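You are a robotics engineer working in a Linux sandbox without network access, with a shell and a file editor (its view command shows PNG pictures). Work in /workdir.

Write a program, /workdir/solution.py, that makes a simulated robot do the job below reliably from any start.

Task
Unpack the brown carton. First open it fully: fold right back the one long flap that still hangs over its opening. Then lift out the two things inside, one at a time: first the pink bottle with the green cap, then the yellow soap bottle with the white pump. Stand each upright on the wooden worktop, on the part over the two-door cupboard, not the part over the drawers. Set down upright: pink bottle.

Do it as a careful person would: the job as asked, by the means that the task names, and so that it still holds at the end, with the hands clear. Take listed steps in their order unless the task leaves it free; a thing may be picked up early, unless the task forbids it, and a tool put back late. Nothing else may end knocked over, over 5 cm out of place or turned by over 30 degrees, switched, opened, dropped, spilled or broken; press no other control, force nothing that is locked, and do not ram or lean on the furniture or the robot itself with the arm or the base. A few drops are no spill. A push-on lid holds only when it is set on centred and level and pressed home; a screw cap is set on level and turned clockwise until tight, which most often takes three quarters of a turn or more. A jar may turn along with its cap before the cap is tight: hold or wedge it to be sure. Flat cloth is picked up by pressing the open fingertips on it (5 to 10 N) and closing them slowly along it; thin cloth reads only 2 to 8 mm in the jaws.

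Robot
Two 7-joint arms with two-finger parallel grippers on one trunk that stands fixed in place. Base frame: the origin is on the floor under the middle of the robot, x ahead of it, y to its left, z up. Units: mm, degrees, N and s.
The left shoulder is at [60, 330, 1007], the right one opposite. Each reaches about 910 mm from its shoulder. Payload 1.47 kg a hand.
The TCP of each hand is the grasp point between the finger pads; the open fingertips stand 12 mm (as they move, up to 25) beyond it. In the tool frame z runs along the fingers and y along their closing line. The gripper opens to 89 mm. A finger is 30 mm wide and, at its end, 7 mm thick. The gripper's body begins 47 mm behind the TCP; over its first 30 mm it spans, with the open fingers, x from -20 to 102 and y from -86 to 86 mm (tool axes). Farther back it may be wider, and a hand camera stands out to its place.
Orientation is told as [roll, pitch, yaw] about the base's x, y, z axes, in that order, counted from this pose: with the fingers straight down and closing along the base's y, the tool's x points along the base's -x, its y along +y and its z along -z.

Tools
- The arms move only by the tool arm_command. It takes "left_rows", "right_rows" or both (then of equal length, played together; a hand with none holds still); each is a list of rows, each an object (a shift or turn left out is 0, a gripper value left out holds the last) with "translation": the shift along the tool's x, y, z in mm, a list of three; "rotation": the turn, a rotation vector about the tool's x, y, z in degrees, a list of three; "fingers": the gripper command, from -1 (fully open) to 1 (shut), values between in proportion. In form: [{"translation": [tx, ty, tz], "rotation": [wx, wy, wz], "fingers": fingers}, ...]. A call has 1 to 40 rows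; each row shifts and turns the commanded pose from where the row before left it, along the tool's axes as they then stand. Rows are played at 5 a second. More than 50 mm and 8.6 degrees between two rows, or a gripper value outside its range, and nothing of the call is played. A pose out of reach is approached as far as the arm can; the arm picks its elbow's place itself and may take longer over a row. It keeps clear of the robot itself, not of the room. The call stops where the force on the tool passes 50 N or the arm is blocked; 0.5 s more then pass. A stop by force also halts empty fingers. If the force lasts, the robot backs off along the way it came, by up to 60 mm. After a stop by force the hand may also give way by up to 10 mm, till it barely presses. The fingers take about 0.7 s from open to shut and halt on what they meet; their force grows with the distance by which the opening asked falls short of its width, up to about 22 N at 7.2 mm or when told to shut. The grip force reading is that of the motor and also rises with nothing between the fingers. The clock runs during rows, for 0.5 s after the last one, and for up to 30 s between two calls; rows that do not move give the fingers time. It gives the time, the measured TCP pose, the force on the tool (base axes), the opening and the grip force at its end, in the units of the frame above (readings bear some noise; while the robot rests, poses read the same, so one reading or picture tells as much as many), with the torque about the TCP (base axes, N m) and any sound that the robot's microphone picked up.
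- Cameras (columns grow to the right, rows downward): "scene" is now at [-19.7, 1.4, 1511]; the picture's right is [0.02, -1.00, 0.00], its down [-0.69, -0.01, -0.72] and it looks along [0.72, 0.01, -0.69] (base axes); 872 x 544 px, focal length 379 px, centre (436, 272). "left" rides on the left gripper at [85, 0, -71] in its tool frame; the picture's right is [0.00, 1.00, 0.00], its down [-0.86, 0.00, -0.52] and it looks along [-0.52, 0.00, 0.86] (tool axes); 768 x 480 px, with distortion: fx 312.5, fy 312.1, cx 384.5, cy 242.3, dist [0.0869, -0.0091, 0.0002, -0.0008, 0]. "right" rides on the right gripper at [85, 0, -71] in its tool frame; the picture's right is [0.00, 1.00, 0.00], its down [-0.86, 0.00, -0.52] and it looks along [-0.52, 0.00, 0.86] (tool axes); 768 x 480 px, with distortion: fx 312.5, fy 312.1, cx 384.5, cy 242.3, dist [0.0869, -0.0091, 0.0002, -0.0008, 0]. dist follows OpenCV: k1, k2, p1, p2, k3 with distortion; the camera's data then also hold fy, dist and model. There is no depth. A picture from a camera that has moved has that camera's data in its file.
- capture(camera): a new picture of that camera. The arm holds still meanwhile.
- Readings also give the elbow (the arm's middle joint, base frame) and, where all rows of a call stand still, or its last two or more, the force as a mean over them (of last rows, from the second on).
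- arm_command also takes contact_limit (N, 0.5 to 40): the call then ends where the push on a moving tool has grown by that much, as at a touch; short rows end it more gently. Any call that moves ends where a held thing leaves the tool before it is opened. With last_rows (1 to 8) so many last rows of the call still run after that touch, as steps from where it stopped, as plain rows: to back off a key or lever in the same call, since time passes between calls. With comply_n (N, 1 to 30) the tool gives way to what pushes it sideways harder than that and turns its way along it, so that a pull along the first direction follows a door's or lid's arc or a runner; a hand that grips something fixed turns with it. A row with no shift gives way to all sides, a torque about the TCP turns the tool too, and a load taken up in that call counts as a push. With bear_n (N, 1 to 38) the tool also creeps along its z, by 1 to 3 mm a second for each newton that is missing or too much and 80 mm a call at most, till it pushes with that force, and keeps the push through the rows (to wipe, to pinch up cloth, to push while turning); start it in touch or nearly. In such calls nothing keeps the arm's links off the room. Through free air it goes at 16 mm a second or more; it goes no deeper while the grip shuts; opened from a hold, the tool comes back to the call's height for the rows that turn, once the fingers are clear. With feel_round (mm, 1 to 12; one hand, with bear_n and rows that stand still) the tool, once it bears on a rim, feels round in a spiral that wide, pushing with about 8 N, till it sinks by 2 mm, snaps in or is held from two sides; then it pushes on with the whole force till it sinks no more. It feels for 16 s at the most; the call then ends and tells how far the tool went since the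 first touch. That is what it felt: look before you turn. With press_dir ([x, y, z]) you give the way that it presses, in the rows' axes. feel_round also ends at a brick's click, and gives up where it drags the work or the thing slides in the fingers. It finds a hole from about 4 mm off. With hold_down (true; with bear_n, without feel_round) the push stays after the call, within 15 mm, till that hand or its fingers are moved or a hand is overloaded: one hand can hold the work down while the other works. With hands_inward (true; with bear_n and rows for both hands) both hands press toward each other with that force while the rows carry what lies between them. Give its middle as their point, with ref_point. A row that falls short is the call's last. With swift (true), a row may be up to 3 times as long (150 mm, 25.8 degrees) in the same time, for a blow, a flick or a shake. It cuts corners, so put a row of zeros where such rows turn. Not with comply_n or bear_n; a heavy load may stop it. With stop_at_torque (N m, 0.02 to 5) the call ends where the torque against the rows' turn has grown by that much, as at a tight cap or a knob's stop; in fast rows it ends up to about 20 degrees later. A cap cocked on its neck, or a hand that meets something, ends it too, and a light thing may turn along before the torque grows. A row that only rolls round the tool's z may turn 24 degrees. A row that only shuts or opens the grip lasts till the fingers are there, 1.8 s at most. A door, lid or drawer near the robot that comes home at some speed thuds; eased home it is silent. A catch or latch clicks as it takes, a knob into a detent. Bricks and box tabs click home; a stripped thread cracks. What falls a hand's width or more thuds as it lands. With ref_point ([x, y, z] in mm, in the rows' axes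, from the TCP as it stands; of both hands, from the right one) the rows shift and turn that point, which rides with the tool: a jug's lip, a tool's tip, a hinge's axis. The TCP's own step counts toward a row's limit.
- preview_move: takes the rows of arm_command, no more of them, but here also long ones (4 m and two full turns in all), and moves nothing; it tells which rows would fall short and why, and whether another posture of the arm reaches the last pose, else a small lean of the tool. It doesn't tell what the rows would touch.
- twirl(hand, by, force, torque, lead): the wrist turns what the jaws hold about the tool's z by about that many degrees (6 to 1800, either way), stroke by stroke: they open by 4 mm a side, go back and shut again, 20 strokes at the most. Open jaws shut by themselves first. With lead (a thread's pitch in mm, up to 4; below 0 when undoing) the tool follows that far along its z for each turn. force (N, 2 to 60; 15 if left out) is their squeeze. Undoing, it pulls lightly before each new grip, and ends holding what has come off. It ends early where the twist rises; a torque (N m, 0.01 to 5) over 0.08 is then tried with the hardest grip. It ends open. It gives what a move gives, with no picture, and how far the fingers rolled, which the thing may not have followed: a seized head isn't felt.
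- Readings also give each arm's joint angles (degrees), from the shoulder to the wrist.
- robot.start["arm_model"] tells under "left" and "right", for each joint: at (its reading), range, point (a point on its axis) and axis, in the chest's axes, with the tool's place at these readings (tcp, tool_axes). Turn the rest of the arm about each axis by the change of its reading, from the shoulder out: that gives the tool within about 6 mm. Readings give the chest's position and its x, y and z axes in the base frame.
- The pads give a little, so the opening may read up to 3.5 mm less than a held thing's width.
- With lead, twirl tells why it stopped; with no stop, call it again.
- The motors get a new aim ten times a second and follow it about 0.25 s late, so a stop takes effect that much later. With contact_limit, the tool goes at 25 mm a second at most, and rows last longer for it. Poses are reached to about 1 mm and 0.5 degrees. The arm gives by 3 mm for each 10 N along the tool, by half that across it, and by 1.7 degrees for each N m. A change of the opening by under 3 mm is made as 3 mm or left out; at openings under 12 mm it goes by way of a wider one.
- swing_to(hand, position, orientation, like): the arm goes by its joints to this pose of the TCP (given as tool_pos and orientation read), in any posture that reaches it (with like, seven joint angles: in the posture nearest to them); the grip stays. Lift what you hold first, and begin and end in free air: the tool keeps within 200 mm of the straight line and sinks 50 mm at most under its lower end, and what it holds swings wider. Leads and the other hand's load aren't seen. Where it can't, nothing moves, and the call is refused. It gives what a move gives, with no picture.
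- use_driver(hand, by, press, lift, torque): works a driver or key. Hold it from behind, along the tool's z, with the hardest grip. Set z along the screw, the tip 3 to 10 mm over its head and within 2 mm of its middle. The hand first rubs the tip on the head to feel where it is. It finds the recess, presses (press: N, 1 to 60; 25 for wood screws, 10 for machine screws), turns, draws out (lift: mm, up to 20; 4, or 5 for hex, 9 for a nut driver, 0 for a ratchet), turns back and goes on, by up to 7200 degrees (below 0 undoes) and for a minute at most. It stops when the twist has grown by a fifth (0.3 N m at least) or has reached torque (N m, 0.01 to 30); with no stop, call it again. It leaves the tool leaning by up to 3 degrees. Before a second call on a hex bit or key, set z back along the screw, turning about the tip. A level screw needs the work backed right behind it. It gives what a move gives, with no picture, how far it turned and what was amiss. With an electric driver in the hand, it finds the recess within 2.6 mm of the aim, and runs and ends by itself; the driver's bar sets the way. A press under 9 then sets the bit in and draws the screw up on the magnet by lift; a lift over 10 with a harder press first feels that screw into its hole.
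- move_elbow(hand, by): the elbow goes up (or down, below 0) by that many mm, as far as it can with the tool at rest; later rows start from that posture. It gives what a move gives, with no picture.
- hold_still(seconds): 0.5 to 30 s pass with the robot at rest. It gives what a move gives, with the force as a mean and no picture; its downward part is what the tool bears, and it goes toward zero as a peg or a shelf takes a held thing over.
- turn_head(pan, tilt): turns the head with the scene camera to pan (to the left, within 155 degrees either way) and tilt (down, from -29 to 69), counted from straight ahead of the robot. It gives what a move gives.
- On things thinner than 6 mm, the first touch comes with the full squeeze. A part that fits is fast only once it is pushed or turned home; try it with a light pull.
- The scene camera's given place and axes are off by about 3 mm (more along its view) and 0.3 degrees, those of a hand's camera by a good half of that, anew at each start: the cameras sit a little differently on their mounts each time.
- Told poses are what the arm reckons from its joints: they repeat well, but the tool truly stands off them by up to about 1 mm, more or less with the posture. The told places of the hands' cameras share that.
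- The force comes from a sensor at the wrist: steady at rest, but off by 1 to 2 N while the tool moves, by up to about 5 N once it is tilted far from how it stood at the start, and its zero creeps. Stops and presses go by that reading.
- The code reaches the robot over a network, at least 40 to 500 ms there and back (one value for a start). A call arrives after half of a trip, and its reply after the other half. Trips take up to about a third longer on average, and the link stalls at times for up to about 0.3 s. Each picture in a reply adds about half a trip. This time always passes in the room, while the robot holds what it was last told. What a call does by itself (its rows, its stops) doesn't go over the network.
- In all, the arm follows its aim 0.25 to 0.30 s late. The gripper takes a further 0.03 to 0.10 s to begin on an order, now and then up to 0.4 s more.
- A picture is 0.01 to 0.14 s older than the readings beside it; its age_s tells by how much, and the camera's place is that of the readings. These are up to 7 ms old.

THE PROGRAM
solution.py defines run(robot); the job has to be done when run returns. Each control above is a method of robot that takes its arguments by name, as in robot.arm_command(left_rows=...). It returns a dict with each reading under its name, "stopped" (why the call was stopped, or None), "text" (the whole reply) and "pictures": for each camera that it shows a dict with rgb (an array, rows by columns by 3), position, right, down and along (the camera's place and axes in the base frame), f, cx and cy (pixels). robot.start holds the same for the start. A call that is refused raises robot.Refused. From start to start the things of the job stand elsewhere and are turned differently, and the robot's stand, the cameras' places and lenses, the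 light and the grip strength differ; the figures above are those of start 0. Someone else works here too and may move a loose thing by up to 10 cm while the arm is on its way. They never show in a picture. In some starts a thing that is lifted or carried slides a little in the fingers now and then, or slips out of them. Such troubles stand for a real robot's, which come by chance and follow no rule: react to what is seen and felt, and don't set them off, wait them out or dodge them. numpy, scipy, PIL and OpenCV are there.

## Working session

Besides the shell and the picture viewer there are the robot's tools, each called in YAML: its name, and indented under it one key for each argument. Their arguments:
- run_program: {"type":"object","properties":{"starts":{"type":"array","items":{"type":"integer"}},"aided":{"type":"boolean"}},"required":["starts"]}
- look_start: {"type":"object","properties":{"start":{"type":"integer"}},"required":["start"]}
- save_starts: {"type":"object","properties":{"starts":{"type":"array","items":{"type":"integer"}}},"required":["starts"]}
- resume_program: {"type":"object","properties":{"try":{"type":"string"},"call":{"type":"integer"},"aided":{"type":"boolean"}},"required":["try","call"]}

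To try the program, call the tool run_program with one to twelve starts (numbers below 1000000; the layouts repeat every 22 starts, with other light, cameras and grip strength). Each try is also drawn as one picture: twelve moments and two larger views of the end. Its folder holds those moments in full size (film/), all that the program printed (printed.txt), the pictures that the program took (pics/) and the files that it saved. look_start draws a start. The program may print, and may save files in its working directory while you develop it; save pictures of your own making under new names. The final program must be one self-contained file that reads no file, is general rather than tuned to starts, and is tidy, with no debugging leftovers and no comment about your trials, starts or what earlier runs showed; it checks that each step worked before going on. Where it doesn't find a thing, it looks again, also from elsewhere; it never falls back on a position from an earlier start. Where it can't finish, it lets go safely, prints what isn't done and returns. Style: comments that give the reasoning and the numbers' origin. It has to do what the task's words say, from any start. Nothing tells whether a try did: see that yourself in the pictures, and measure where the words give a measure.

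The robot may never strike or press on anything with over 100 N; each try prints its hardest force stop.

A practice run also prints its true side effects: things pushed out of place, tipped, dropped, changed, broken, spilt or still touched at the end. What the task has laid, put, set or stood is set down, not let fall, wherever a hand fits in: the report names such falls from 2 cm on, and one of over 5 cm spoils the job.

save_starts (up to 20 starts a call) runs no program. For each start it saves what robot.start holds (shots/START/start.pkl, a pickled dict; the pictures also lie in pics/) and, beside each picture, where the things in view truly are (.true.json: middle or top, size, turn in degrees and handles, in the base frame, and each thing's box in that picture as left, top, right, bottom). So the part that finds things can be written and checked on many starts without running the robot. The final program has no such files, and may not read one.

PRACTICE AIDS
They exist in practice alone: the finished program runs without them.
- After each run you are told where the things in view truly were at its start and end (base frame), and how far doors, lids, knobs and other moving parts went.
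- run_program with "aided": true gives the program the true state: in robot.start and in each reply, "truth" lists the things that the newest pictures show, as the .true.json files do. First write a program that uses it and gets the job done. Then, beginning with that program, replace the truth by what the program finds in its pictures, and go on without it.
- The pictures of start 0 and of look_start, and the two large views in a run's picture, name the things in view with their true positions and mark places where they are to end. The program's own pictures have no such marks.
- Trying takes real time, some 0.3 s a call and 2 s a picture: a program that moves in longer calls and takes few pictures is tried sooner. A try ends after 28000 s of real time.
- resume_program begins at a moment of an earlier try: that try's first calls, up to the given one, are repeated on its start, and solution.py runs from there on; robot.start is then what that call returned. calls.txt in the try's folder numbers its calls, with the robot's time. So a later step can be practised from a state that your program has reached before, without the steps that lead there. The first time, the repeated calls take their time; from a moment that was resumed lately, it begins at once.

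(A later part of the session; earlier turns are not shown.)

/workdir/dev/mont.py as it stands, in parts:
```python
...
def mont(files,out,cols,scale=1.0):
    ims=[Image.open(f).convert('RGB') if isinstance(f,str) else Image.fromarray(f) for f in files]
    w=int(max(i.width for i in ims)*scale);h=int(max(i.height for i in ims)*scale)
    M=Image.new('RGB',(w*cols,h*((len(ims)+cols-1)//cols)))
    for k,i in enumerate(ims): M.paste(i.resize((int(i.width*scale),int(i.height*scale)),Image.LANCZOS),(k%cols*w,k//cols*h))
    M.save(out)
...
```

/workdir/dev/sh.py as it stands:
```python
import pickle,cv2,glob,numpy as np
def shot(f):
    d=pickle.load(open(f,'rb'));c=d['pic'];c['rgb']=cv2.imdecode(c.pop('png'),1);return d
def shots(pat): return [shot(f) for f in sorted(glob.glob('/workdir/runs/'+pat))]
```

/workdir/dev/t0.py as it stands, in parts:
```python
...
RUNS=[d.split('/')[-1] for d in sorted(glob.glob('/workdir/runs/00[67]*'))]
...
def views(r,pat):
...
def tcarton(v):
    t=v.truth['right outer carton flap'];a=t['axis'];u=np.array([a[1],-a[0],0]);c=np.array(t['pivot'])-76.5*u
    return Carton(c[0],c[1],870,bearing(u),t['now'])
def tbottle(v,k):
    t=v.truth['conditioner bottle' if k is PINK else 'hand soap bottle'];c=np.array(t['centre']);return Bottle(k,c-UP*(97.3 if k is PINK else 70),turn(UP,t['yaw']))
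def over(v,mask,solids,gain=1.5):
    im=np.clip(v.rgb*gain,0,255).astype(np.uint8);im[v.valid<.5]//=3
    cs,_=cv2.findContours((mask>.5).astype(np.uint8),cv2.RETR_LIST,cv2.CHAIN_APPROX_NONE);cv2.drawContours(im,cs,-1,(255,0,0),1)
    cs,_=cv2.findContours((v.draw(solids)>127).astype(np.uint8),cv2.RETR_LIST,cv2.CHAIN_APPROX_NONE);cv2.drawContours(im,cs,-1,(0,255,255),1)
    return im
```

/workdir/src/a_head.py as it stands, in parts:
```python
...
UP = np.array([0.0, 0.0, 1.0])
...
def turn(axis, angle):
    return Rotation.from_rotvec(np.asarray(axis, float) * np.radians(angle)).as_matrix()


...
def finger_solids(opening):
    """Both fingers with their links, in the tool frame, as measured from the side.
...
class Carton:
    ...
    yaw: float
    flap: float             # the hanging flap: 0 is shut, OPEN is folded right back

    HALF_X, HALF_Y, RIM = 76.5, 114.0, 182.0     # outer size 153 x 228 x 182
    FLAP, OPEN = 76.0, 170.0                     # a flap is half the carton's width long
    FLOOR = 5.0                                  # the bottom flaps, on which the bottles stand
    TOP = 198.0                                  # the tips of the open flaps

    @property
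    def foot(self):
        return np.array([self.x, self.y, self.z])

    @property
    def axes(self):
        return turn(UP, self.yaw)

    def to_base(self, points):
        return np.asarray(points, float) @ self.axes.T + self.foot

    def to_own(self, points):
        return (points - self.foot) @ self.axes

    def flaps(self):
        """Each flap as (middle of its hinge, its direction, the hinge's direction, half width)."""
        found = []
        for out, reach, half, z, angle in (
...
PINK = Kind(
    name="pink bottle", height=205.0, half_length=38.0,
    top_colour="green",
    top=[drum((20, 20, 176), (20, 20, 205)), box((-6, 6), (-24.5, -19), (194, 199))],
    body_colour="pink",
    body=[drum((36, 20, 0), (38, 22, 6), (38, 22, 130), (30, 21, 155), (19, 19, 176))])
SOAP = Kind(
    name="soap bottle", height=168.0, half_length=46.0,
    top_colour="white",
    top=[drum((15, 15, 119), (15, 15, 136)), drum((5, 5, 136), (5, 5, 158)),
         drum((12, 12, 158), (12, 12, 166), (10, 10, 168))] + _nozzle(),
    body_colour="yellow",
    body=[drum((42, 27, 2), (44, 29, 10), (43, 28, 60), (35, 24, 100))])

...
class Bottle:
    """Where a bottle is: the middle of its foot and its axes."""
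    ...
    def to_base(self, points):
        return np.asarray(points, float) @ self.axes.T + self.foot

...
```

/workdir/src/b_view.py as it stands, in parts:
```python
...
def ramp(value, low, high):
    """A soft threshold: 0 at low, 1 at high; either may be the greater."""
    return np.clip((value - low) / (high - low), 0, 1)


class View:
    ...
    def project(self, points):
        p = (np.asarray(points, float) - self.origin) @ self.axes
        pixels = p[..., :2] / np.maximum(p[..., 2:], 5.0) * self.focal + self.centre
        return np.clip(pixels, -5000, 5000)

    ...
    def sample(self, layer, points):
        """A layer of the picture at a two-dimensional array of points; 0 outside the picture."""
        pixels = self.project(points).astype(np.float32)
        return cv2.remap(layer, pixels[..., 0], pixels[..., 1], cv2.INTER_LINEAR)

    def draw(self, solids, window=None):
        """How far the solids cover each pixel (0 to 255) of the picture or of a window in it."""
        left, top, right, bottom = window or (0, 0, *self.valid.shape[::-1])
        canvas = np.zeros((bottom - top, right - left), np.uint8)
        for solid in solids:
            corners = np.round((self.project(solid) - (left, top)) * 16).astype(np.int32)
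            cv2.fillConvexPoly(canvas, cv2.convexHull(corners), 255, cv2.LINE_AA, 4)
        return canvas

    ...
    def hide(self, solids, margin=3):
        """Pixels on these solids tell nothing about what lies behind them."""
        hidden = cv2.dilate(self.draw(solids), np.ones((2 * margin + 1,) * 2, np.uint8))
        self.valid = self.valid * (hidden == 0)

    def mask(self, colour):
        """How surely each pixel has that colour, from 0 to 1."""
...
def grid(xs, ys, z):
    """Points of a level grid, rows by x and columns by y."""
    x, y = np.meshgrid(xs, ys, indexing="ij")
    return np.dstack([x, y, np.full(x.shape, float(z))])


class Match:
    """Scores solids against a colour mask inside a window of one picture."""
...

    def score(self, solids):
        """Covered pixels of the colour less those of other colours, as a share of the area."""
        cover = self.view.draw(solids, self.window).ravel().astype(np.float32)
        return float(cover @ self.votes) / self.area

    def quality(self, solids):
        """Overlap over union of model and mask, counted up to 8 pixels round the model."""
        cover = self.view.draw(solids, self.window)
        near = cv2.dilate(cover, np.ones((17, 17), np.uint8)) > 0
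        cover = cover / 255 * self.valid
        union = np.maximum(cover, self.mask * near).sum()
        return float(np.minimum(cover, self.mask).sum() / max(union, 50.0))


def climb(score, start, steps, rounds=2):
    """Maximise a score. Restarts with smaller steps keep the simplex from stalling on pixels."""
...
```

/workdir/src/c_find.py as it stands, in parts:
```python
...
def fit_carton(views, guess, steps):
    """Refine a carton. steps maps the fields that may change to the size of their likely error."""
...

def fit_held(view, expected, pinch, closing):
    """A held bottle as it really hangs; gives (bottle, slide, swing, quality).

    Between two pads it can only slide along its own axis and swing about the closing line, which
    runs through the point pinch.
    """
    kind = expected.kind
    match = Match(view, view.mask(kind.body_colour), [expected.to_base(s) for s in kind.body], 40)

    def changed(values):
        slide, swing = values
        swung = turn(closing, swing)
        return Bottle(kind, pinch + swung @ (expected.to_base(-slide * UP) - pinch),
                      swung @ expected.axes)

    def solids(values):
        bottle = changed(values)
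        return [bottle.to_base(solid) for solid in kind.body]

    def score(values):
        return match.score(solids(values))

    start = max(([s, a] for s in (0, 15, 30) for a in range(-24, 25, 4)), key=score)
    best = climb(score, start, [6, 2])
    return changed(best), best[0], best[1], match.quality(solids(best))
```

```bash
cd /workdir; python - <<'E'
s=open('src/b_view.py').read()
s=s.replace('''    def draw(self, solids, window=None):
        """How far the solids cover each pixel (0 to 255) of the picture or of a window in it."""
''','''    def draw(self, solids, window=None, behind=()):
        """How far the solids show in each pixel (0 to 255), standing behind some others."""
''').replace('''        for solid in solids:
            corners = np.round((self.project(solid) - (left, top)) * 16).astype(np.int32)
            cv2.fillConvexPoly(canvas, cv2.convexHull(corners), 255, cv2.LINE_AA, 4)
''','''        for group, value in ((solids, 255), (behind, 0)):
            for solid in group:
                corners = np.round((self.project(solid) - (left, top)) * 16).astype(np.int32)
                cv2.fillConvexPoly(canvas, cv2.convexHull(corners), value, cv2.LINE_AA, 4)
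''').replace('''    def score(self, solids):''','''    def score(self, solids, behind=()):''').replace("cover = self.view.draw(solids, self.window).ravel()","cover = self.view.draw(solids, self.window, behind).ravel()").replace("def quality(self, solids):","def quality(self, solids, behind=()):").replace("cover = self.view.draw(solids, self.window)\n","cover = self.view.draw(solids, self.window, behind)\n")
open('src/b_view.py','w').write(s)
s=open('src/a_head.py').read()
s=s.replace('''    @property
    def crown(self):''','''    @property
    def top(self):
        return [self.to_base(solid) for solid in self.kind.top]

    @property
    def body(self):
        return [self.to_base(solid) for solid in self.kind.body]

    @property
    def crown(self):''')
open('src/a_head.py','w').write(s)
s=open('src/c_find.py').read()
s=s[:s.index('def fit_held')]+'''def fit_held(views, expected, pinch, closing):
    """A held bottle as it really hangs; gives (bottle, slide, swing, quality).

    Between two pads it can only slide along its own axis and swing about the closing line, which
    runs through the point pinch.
    """
    kind = expected.kind
    matches = [Match(view, view.mask(kind.body_colour), expected.body, 40) for view in views]

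    def changed(values):
        slide, swing = values
        swung = turn(closing, swing)
        return Bottle(kind, pinch + swung @ (expected.to_base(-slide * UP) - pinch),
                      swung @ expected.axes)

    def score(values):
        bottle = changed(values)
        return sum(match.score(bottle.body, bottle.top) for match in matches)

    start = max(([s, a] for s in (0, 15, 30) for a in range(-24, 25, 4)), key=score)
    best = climb(score, start, [6, 2])
    bottle = changed(best)
    return bottle, best[0], best[1], min(m.quality(bottle.body, bottle.top) for m in matches)
'''
open('src/c_find.py','w').write(s)
E
cat > /tmp/t4.py <<'E'
exec(open('/workdir/dev/t0.py').read())
def tool(v,h): return np.array(v.read[h+'_tool_pos']),Rotation.from_euler('xyz',v.read[h+'_orientation'],degrees=True).as_matrix()@np.diag([-1.,1,-1])
ims=[]
for k,h,i,gz,cz in((PINK,'left',0,190,97.3),(SOAP,'right',1,130,70)):
  for r in RUNS:
    s=views(r,'04_*')[0];o=views(r,'03_*')[0]
    ch=fit_carton([o],tcarton(o),dict(x=4,y=4,z=4,yaw=2));cs=fit_carton([s],ch,dict(x=5,y=5))
    off=ch.foot-cs.foot
    g=views(r,'*_grip_'+h)[-1];b=tbottle(g,k);p,R=tool(g,h);ft=R.T@(b.foot-p);ax=R.T@b.axes
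    out=[]
    for v,w in ((views(r,'*_lifted_scene')[i],views(r,'*_lifted_'+h)[-1]),(views(r,'*_low_scene')[i],views(r,'*_low_'+h)[-1])):
        v.origin=v.origin+off
        p,R=tool(v,h);e=Bottle(k,p+R@ft,R@ax)
        v.hide([x@R.T+p for x in finger_solids(35)],1)
        t=v.truth['conditioner bottle' if k is PINK else 'hand soap bottle'];dc=(np.array(t['centre'])-e.to_base(cz*UP))
        tsl=-dc@e.axes[:,2];tsw=np.degrees(dc@np.cross(R[:,1],-e.axes[:,2])/(gz-cz+tsl))
        o=f'T {tsl:4.1f} {tsw:4.1f}'
        for vs in([v],[w]):
            n,sl,sw,q=fit_held(vs,e,e.to_base(gz*UP),R[:,1]);o+=f'  [{sl-tsl:5.1f} {sw-tsw:5.1f} {q:.2f}]'
        out.append(o)
        if r in RUNS[1:3]+['007_start10','007_start4']:
            im=over(w,w.mask(k.body_colour),[]);cs_,_=cv2.findContours((w.draw(n.body,None,n.top)>127).astype(np.uint8),cv2.RETR_LIST,cv2.CHAIN_APPROX_NONE);cv2.drawContours(im,cs_,-1,(0,255,255),1)
            ims.append(im[120:460,200:570])
    print(r.ljust(12),' | '.join(out))
mont(ims,'/workdir/viz/a.png',4,1.0)
E
python /tmp/t4.py
```

```text
006_start11  T -1.4 -0.6  [ -0.7  -0.0 0.82]  [ -7.1   1.7 0.81] | T -0.5 -0.9  [ -3.7  -2.6 0.80]  [ -3.4   1.3 0.76]
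006_start18  T -0.0 -0.4  [ -0.6  -0.8 0.84]  [ -6.5   4.4 0.62] | T  1.0 -0.4  [ -1.6   0.7 0.81]  [ -1.4   4.6 0.52]
006_start21  T -0.0  0.0  [ -1.5  -0.8 0.84]  [ -0.6   1.1 0.78] | T -0.2 -0.7  [ -4.5   1.6 0.81]  [ -8.3   1.7 0.83]
006_start9   T 94.9 -0.3  [ -9.0   1.5 0.25]  [-29.6  -0.3 0.65] | T 18.0 122.8  [338.9 -73.3 0.00]  [ 27.0 -150.8 0.00]
007_start1   T  0.2 -0.3  [  0.3  -0.1 0.84]  [ 13.7   4.6 0.83] | T  0.6 -0.6  [ -1.7   0.1 0.84]  [  5.3   3.4 0.83]
007_start10  T 15.8 -0.8  [ -1.3   2.6 0.81]  [-10.9   0.8 0.85] | T 19.2 -0.5  [ -0.5   3.2 0.80]  [  5.2   0.0 0.78]
007_start12  T -0.3 -0.2  [  1.2   1.0 0.85]  [ 19.1   3.4 0.84] | T -0.6 -0.1  [  1.2   2.1 0.79]  [ 16.7   3.2 0.89]
007_start2   T  2.3 -1.3  [  0.5   0.3 0.83]  [ 12.0   4.6 0.86] | T  1.1 -1.3  [  0.3  -0.8 0.82]  [  9.6   4.5 0.75]
007_start3   T -0.4 -0.2  [  1.1   0.2 0.85]  [  2.0   4.0 0.79] | T  0.1 -0.2  [ -1.6  -1.4 0.84]  [ -4.6   3.2 0.77]
007_start4   T -0.3  0.3  [ -0.6  -1.4 0.84]  [-17.9   0.3 0.87] | T  0.5 -0.2  [ -1.7  -2.2 0.82]  [-21.8   0.2 0.88]
007_start5   T -0.5 -0.4  [ -0.5  -1.2 0.81]  [ 11.7   4.7 0.86] | T -0.2 -0.0  [ -2.4  -1.2 0.84]  [ 11.6   3.7 0.83]
007_start6   T -0.6  0.4  [ -1.2   1.3 0.83]  [  9.2   4.8 0.66] | T -0.7 -0.4  [ -3.4   0.6 0.83]  [  3.9   5.2 0.63]
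007_start7   T 16.8 -0.2  [ -2.5   0.1 0.81]  [  2.5   3.8 0.89] | T 16.8  0.4  [ -1.2   0.2 0.81]  [  4.2   2.7 0.89]
007_start8   T -1.0  0.2  [  1.8   0.8 0.83]  [  6.9   2.0 0.87] | T  0.2 -0.4  [  1.2   1.2 0.82]  [  5.6   1.6 0.85]
006_start11  T -0.1  1.2  [  2.6  -1.5 0.86]  [  0.4  -1.6 0.91] | T -0.1  0.2  [ -1.5  -0.7 0.72]  [  9.3 -11.6 0.77]
006_start18  T  0.6 -0.1  [  8.1   0.6 0.85]  [  2.0   0.3 0.86] | T  0.2 -0.1  [  2.0   2.2 0.82]  [  7.4  -9.7 0.90]
006_start21  T  0.4  0.3  [  3.5  -0.0 0.84]  [  6.9  -1.2 0.75] | T -0.0 -0.5  [  0.9   2.4 0.84]  [ 18.8  -5.0 0.79]
006_start9   T  0.7  0.3  [  1.4  -0.8 0.83]  [ 14.9  -5.0 0.72] | T -0.5  0.3  [ -1.4  -0.3 0.81]  [ 24.8  -8.0 0.75]
007_start1   T -1.8  0.1  [  5.5  -0.0 0.85]  [  1.6  -0.1 0.87] | T  0.0 -0.8  [ -1.3   0.7 0.82]  [  6.0 -11.7 0.90]
007_start10  T  0.5  0.8  [  5.1  -1.2 0.88]  [  0.3  -0.6 0.91] | T  0.8  0.0  [ -4.9   2.5 0.76]  [  3.0  -9.9 0.79]
007_start12  T  0.2  0.1  [  3.5  -1.3 0.86]  [  3.6  -0.4 0.85] | T  1.0 -0.5  [ -0.7   2.0 0.82]  [ 14.8  -9.6 0.84]
007_start2   T  1.1 -1.9  [  5.2  -1.7 0.86]  [ -1.2  -0.3 0.91] | T  2.4 -2.1  [ -3.1  -0.6 0.77]  [  9.1 -10.9 0.79]
007_start3   T  0.4 -0.4  [  4.7  -0.4 0.86]  [ -4.2   0.0 0.82] | T -0.3 -0.9  [  1.8  -0.4 0.81]  [ -4.2 -10.8 0.87]
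007_start4   T 16.3  0.5  [  7.4   0.8 0.85]  [ -0.5   0.6 0.80] | T 16.7 -0.5  [  3.5   0.8 0.77]  [ 17.1  -8.8 0.81]
007_start5   T -0.5  0.5  [  9.6   1.4 0.84]  [  4.6   0.2 0.88] | T -0.3 -0.8  [  0.7   1.9 0.80]  [  6.9  -8.5 0.88]
007_start6   T -1.0  0.3  [  3.2  -1.2 0.88]  [  0.1  -0.2 0.93] | T  4.9 -0.5  [ -0.8  -0.2 0.80]  [  4.3  -8.5 0.85]
007_start7   T -0.6 -0.2  [  5.7   0.4 0.84]  [  3.7   0.2 0.88] | T  0.0 -2.7  [ -0.8   0.7 0.81]  [ 12.9  -9.2 0.87]
007_start8   T -2.0  0.7  [  3.2  -1.9 0.84]  [ 10.2  -3.4 0.82] | T  0.3 -0.2  [ -1.5   0.7 0.83]  [ 18.0  -7.1 0.86]
```

View /workdir/viz/a.png

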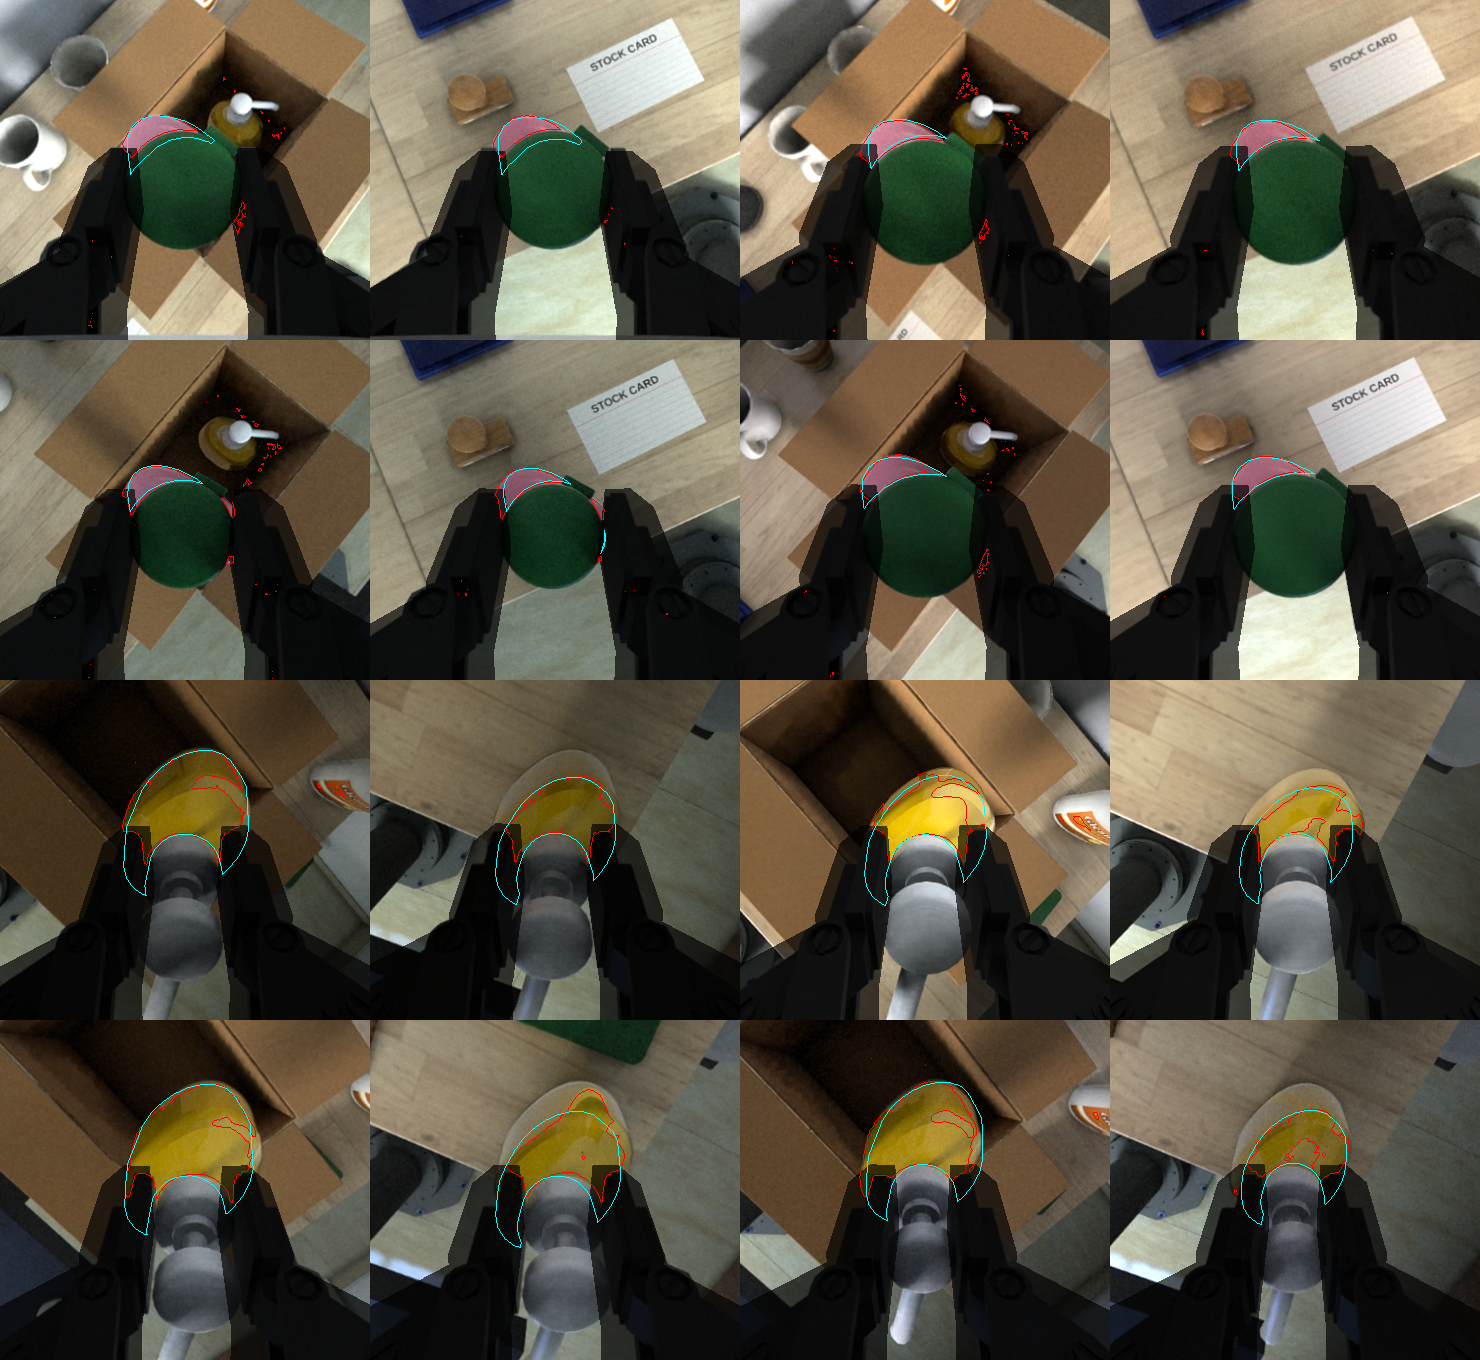

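```bash
cd /workdir; sed -i 's/body=\[drum((42, 27, 2), (44, 29, 10), (43, 28, 60), (35, 24, 100))\]/body=[drum((42, 27, 2), (44, 29, 10), (43, 28, 60), (36, 25, 92))]/' src/a_head.py
cat > /tmp/t5.py <<'E'
exec(open('/workdir/dev/t0.py').read())
ims=[]
for r in RUNS[:14:2]+['007_start3']:
    v=views(r,'04_*')[0]
    print(r,[(k,t.get('centre',t.get('top')),t.get('size')) for k,t in v.truth.items() if 'top' in k or 'cupb' in k][:3])
    k=[t for n,t in v.truth.items() if t.get('size') and abs(max(t['size'][:2])-892)<3][0];c=k.get('centre',k.get('top'));front=c[0]-280
    ys=np.arange(900,-600,-3.);zs=np.arange(860,100,-3.)
    P=np.dstack([np.full((len(zs),len(ys)),front+20.),*np.meshgrid(ys,zs)])
    a=v.sample(v.rgb,P)
    G=grid(np.arange(1100,420,-3.),ys,870);b=v.sample(v.rgb,G)
    w=v.sample(v.warm,G);g=v.sample(v.green,G)
    c=np.dstack([ramp(w,0,.54),ramp(g,-.1,.18),ramp(w,.54,0)])*255
    ims.append(np.vstack([c.astype(np.uint8),b,a]))
mont(ims,'/workdir/viz/a.png',4,0.95)
E
python /tmp/t5.py
```

```text
006_start11 [('supply cupboard worktop', [798.0, 0.0, 870.0], [892.0, 560.0])]
006_start21 []Traceback (most recent call last):
  File "/tmp/t5.py", line 6, in <module>
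    k=[t for n,t in v.truth.items() if t.get('size') and abs(max(t['size'][:2])-892)<3][0];c=k.get('centre',k.get('top'));front=c[0]-280
      ~~~~~~~~~~~~~~~~~~~~~~~~~~~~~~~~~~~~~~~~~~~~~~~~~~~~~~~~~~~~~~~~~~~~~~~~~~~~~~~~~^^^
IndexError: list index out of range
```

View /workdir/viz/a.png

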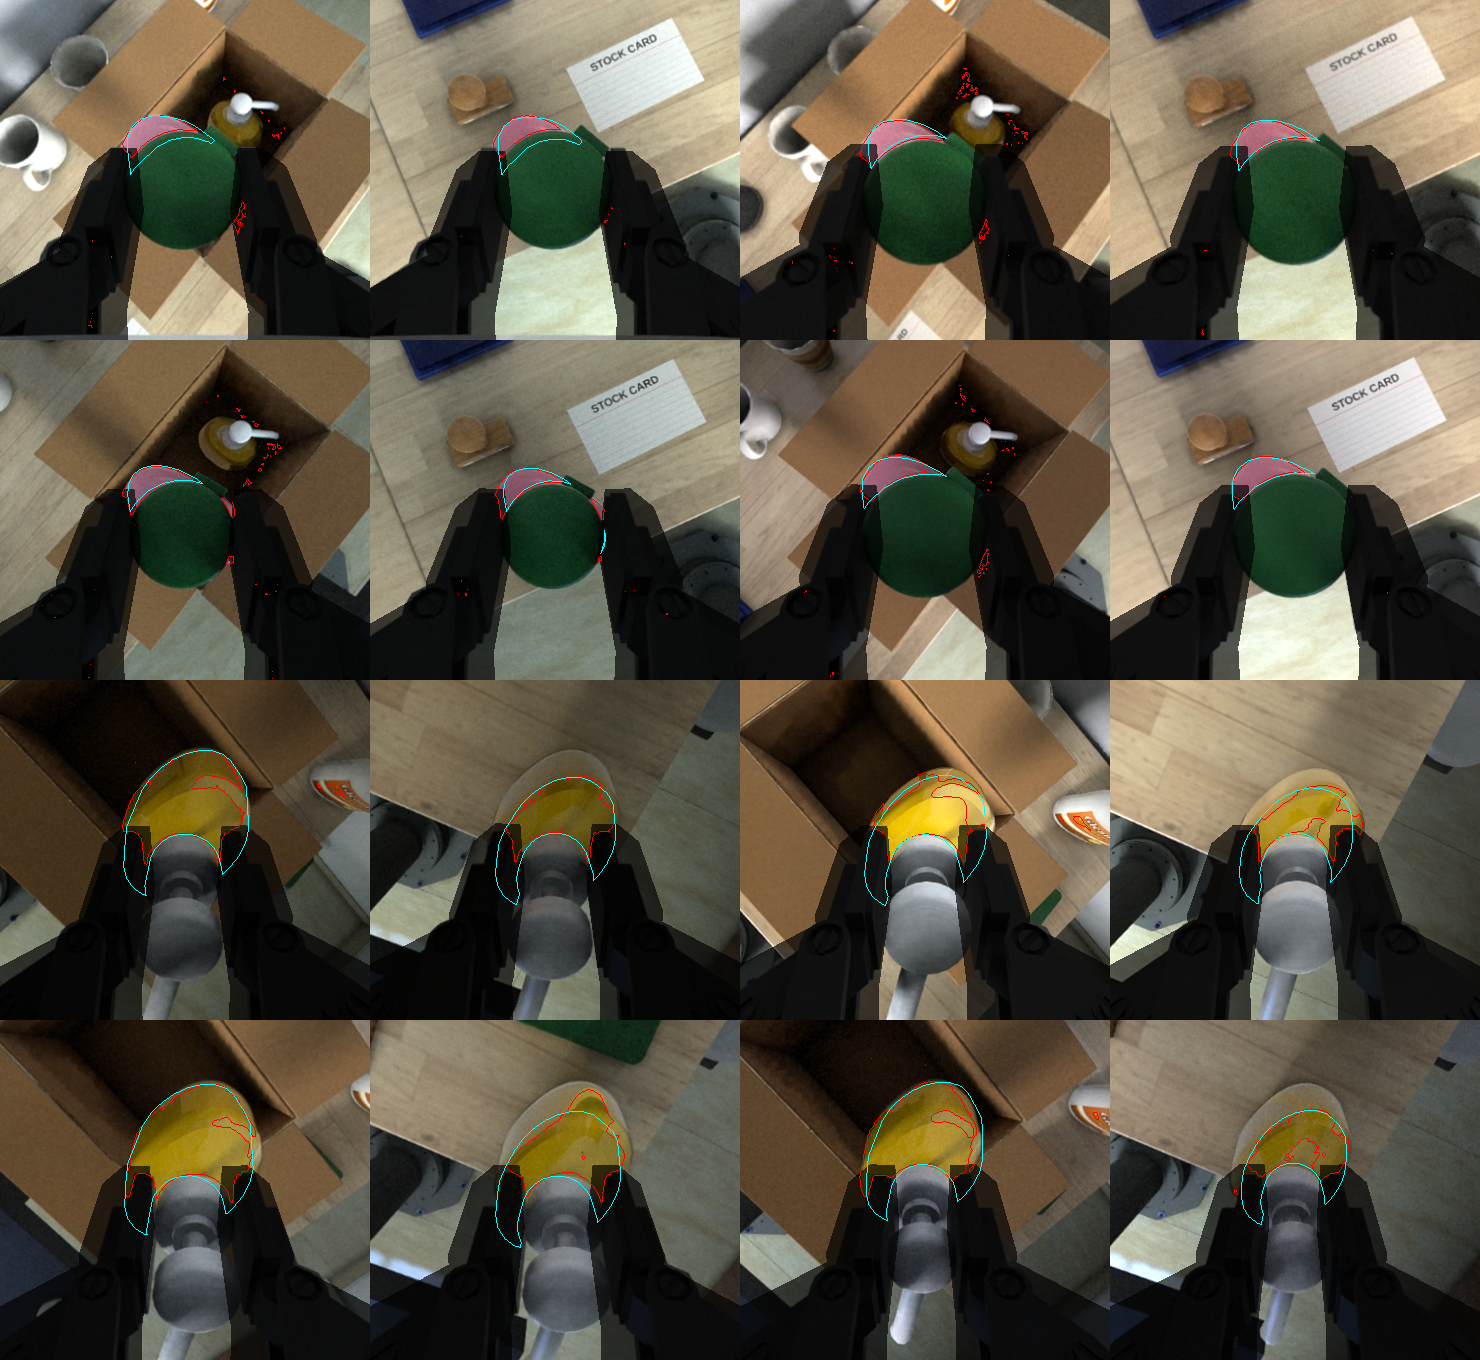

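```bash
cd /workdir; cat >> dev/t0.py <<'E'
def tworktop(v):
    c=np.array(v.truth['stock card']['centre'][:2])+[168,-180];return np.array([798+50*round((c[0]-798)/50),50*round(c[1]/50)])
E
python - <<'E'
s=open('/tmp/t5.py').read().split('\n')
s=[l for l in s if 'print(r' not in l]
s=[('    c=tworktop(v);front=c[0]-280;print(r,c,v.truth["stock card"]["centre"])' if 'abs(max' in l else l) for l in s]
open('/tmp/t5.py','w').write('\n'.join(s))
E
python /tmp/t5.py
```

```text
006_start11 [798   0] [630.0, 180.0, 870.0]
006_start21 [798  50] [630.0, 230.0, 870.0]
007_start1 [798  50] [630.0, 230.0, 870.0]
007_start12 [798  50] [630.0, 230.0, 870.0]
007_start3 [848  50] [680.0, 230.0, 870.0]
007_start5 [798  50] [630.0, 230.0, 870.0]
007_start7 [798 100] [630.0, 280.0, 870.0]
007_start3 [848  50] [680.0, 230.0, 870.0]
```

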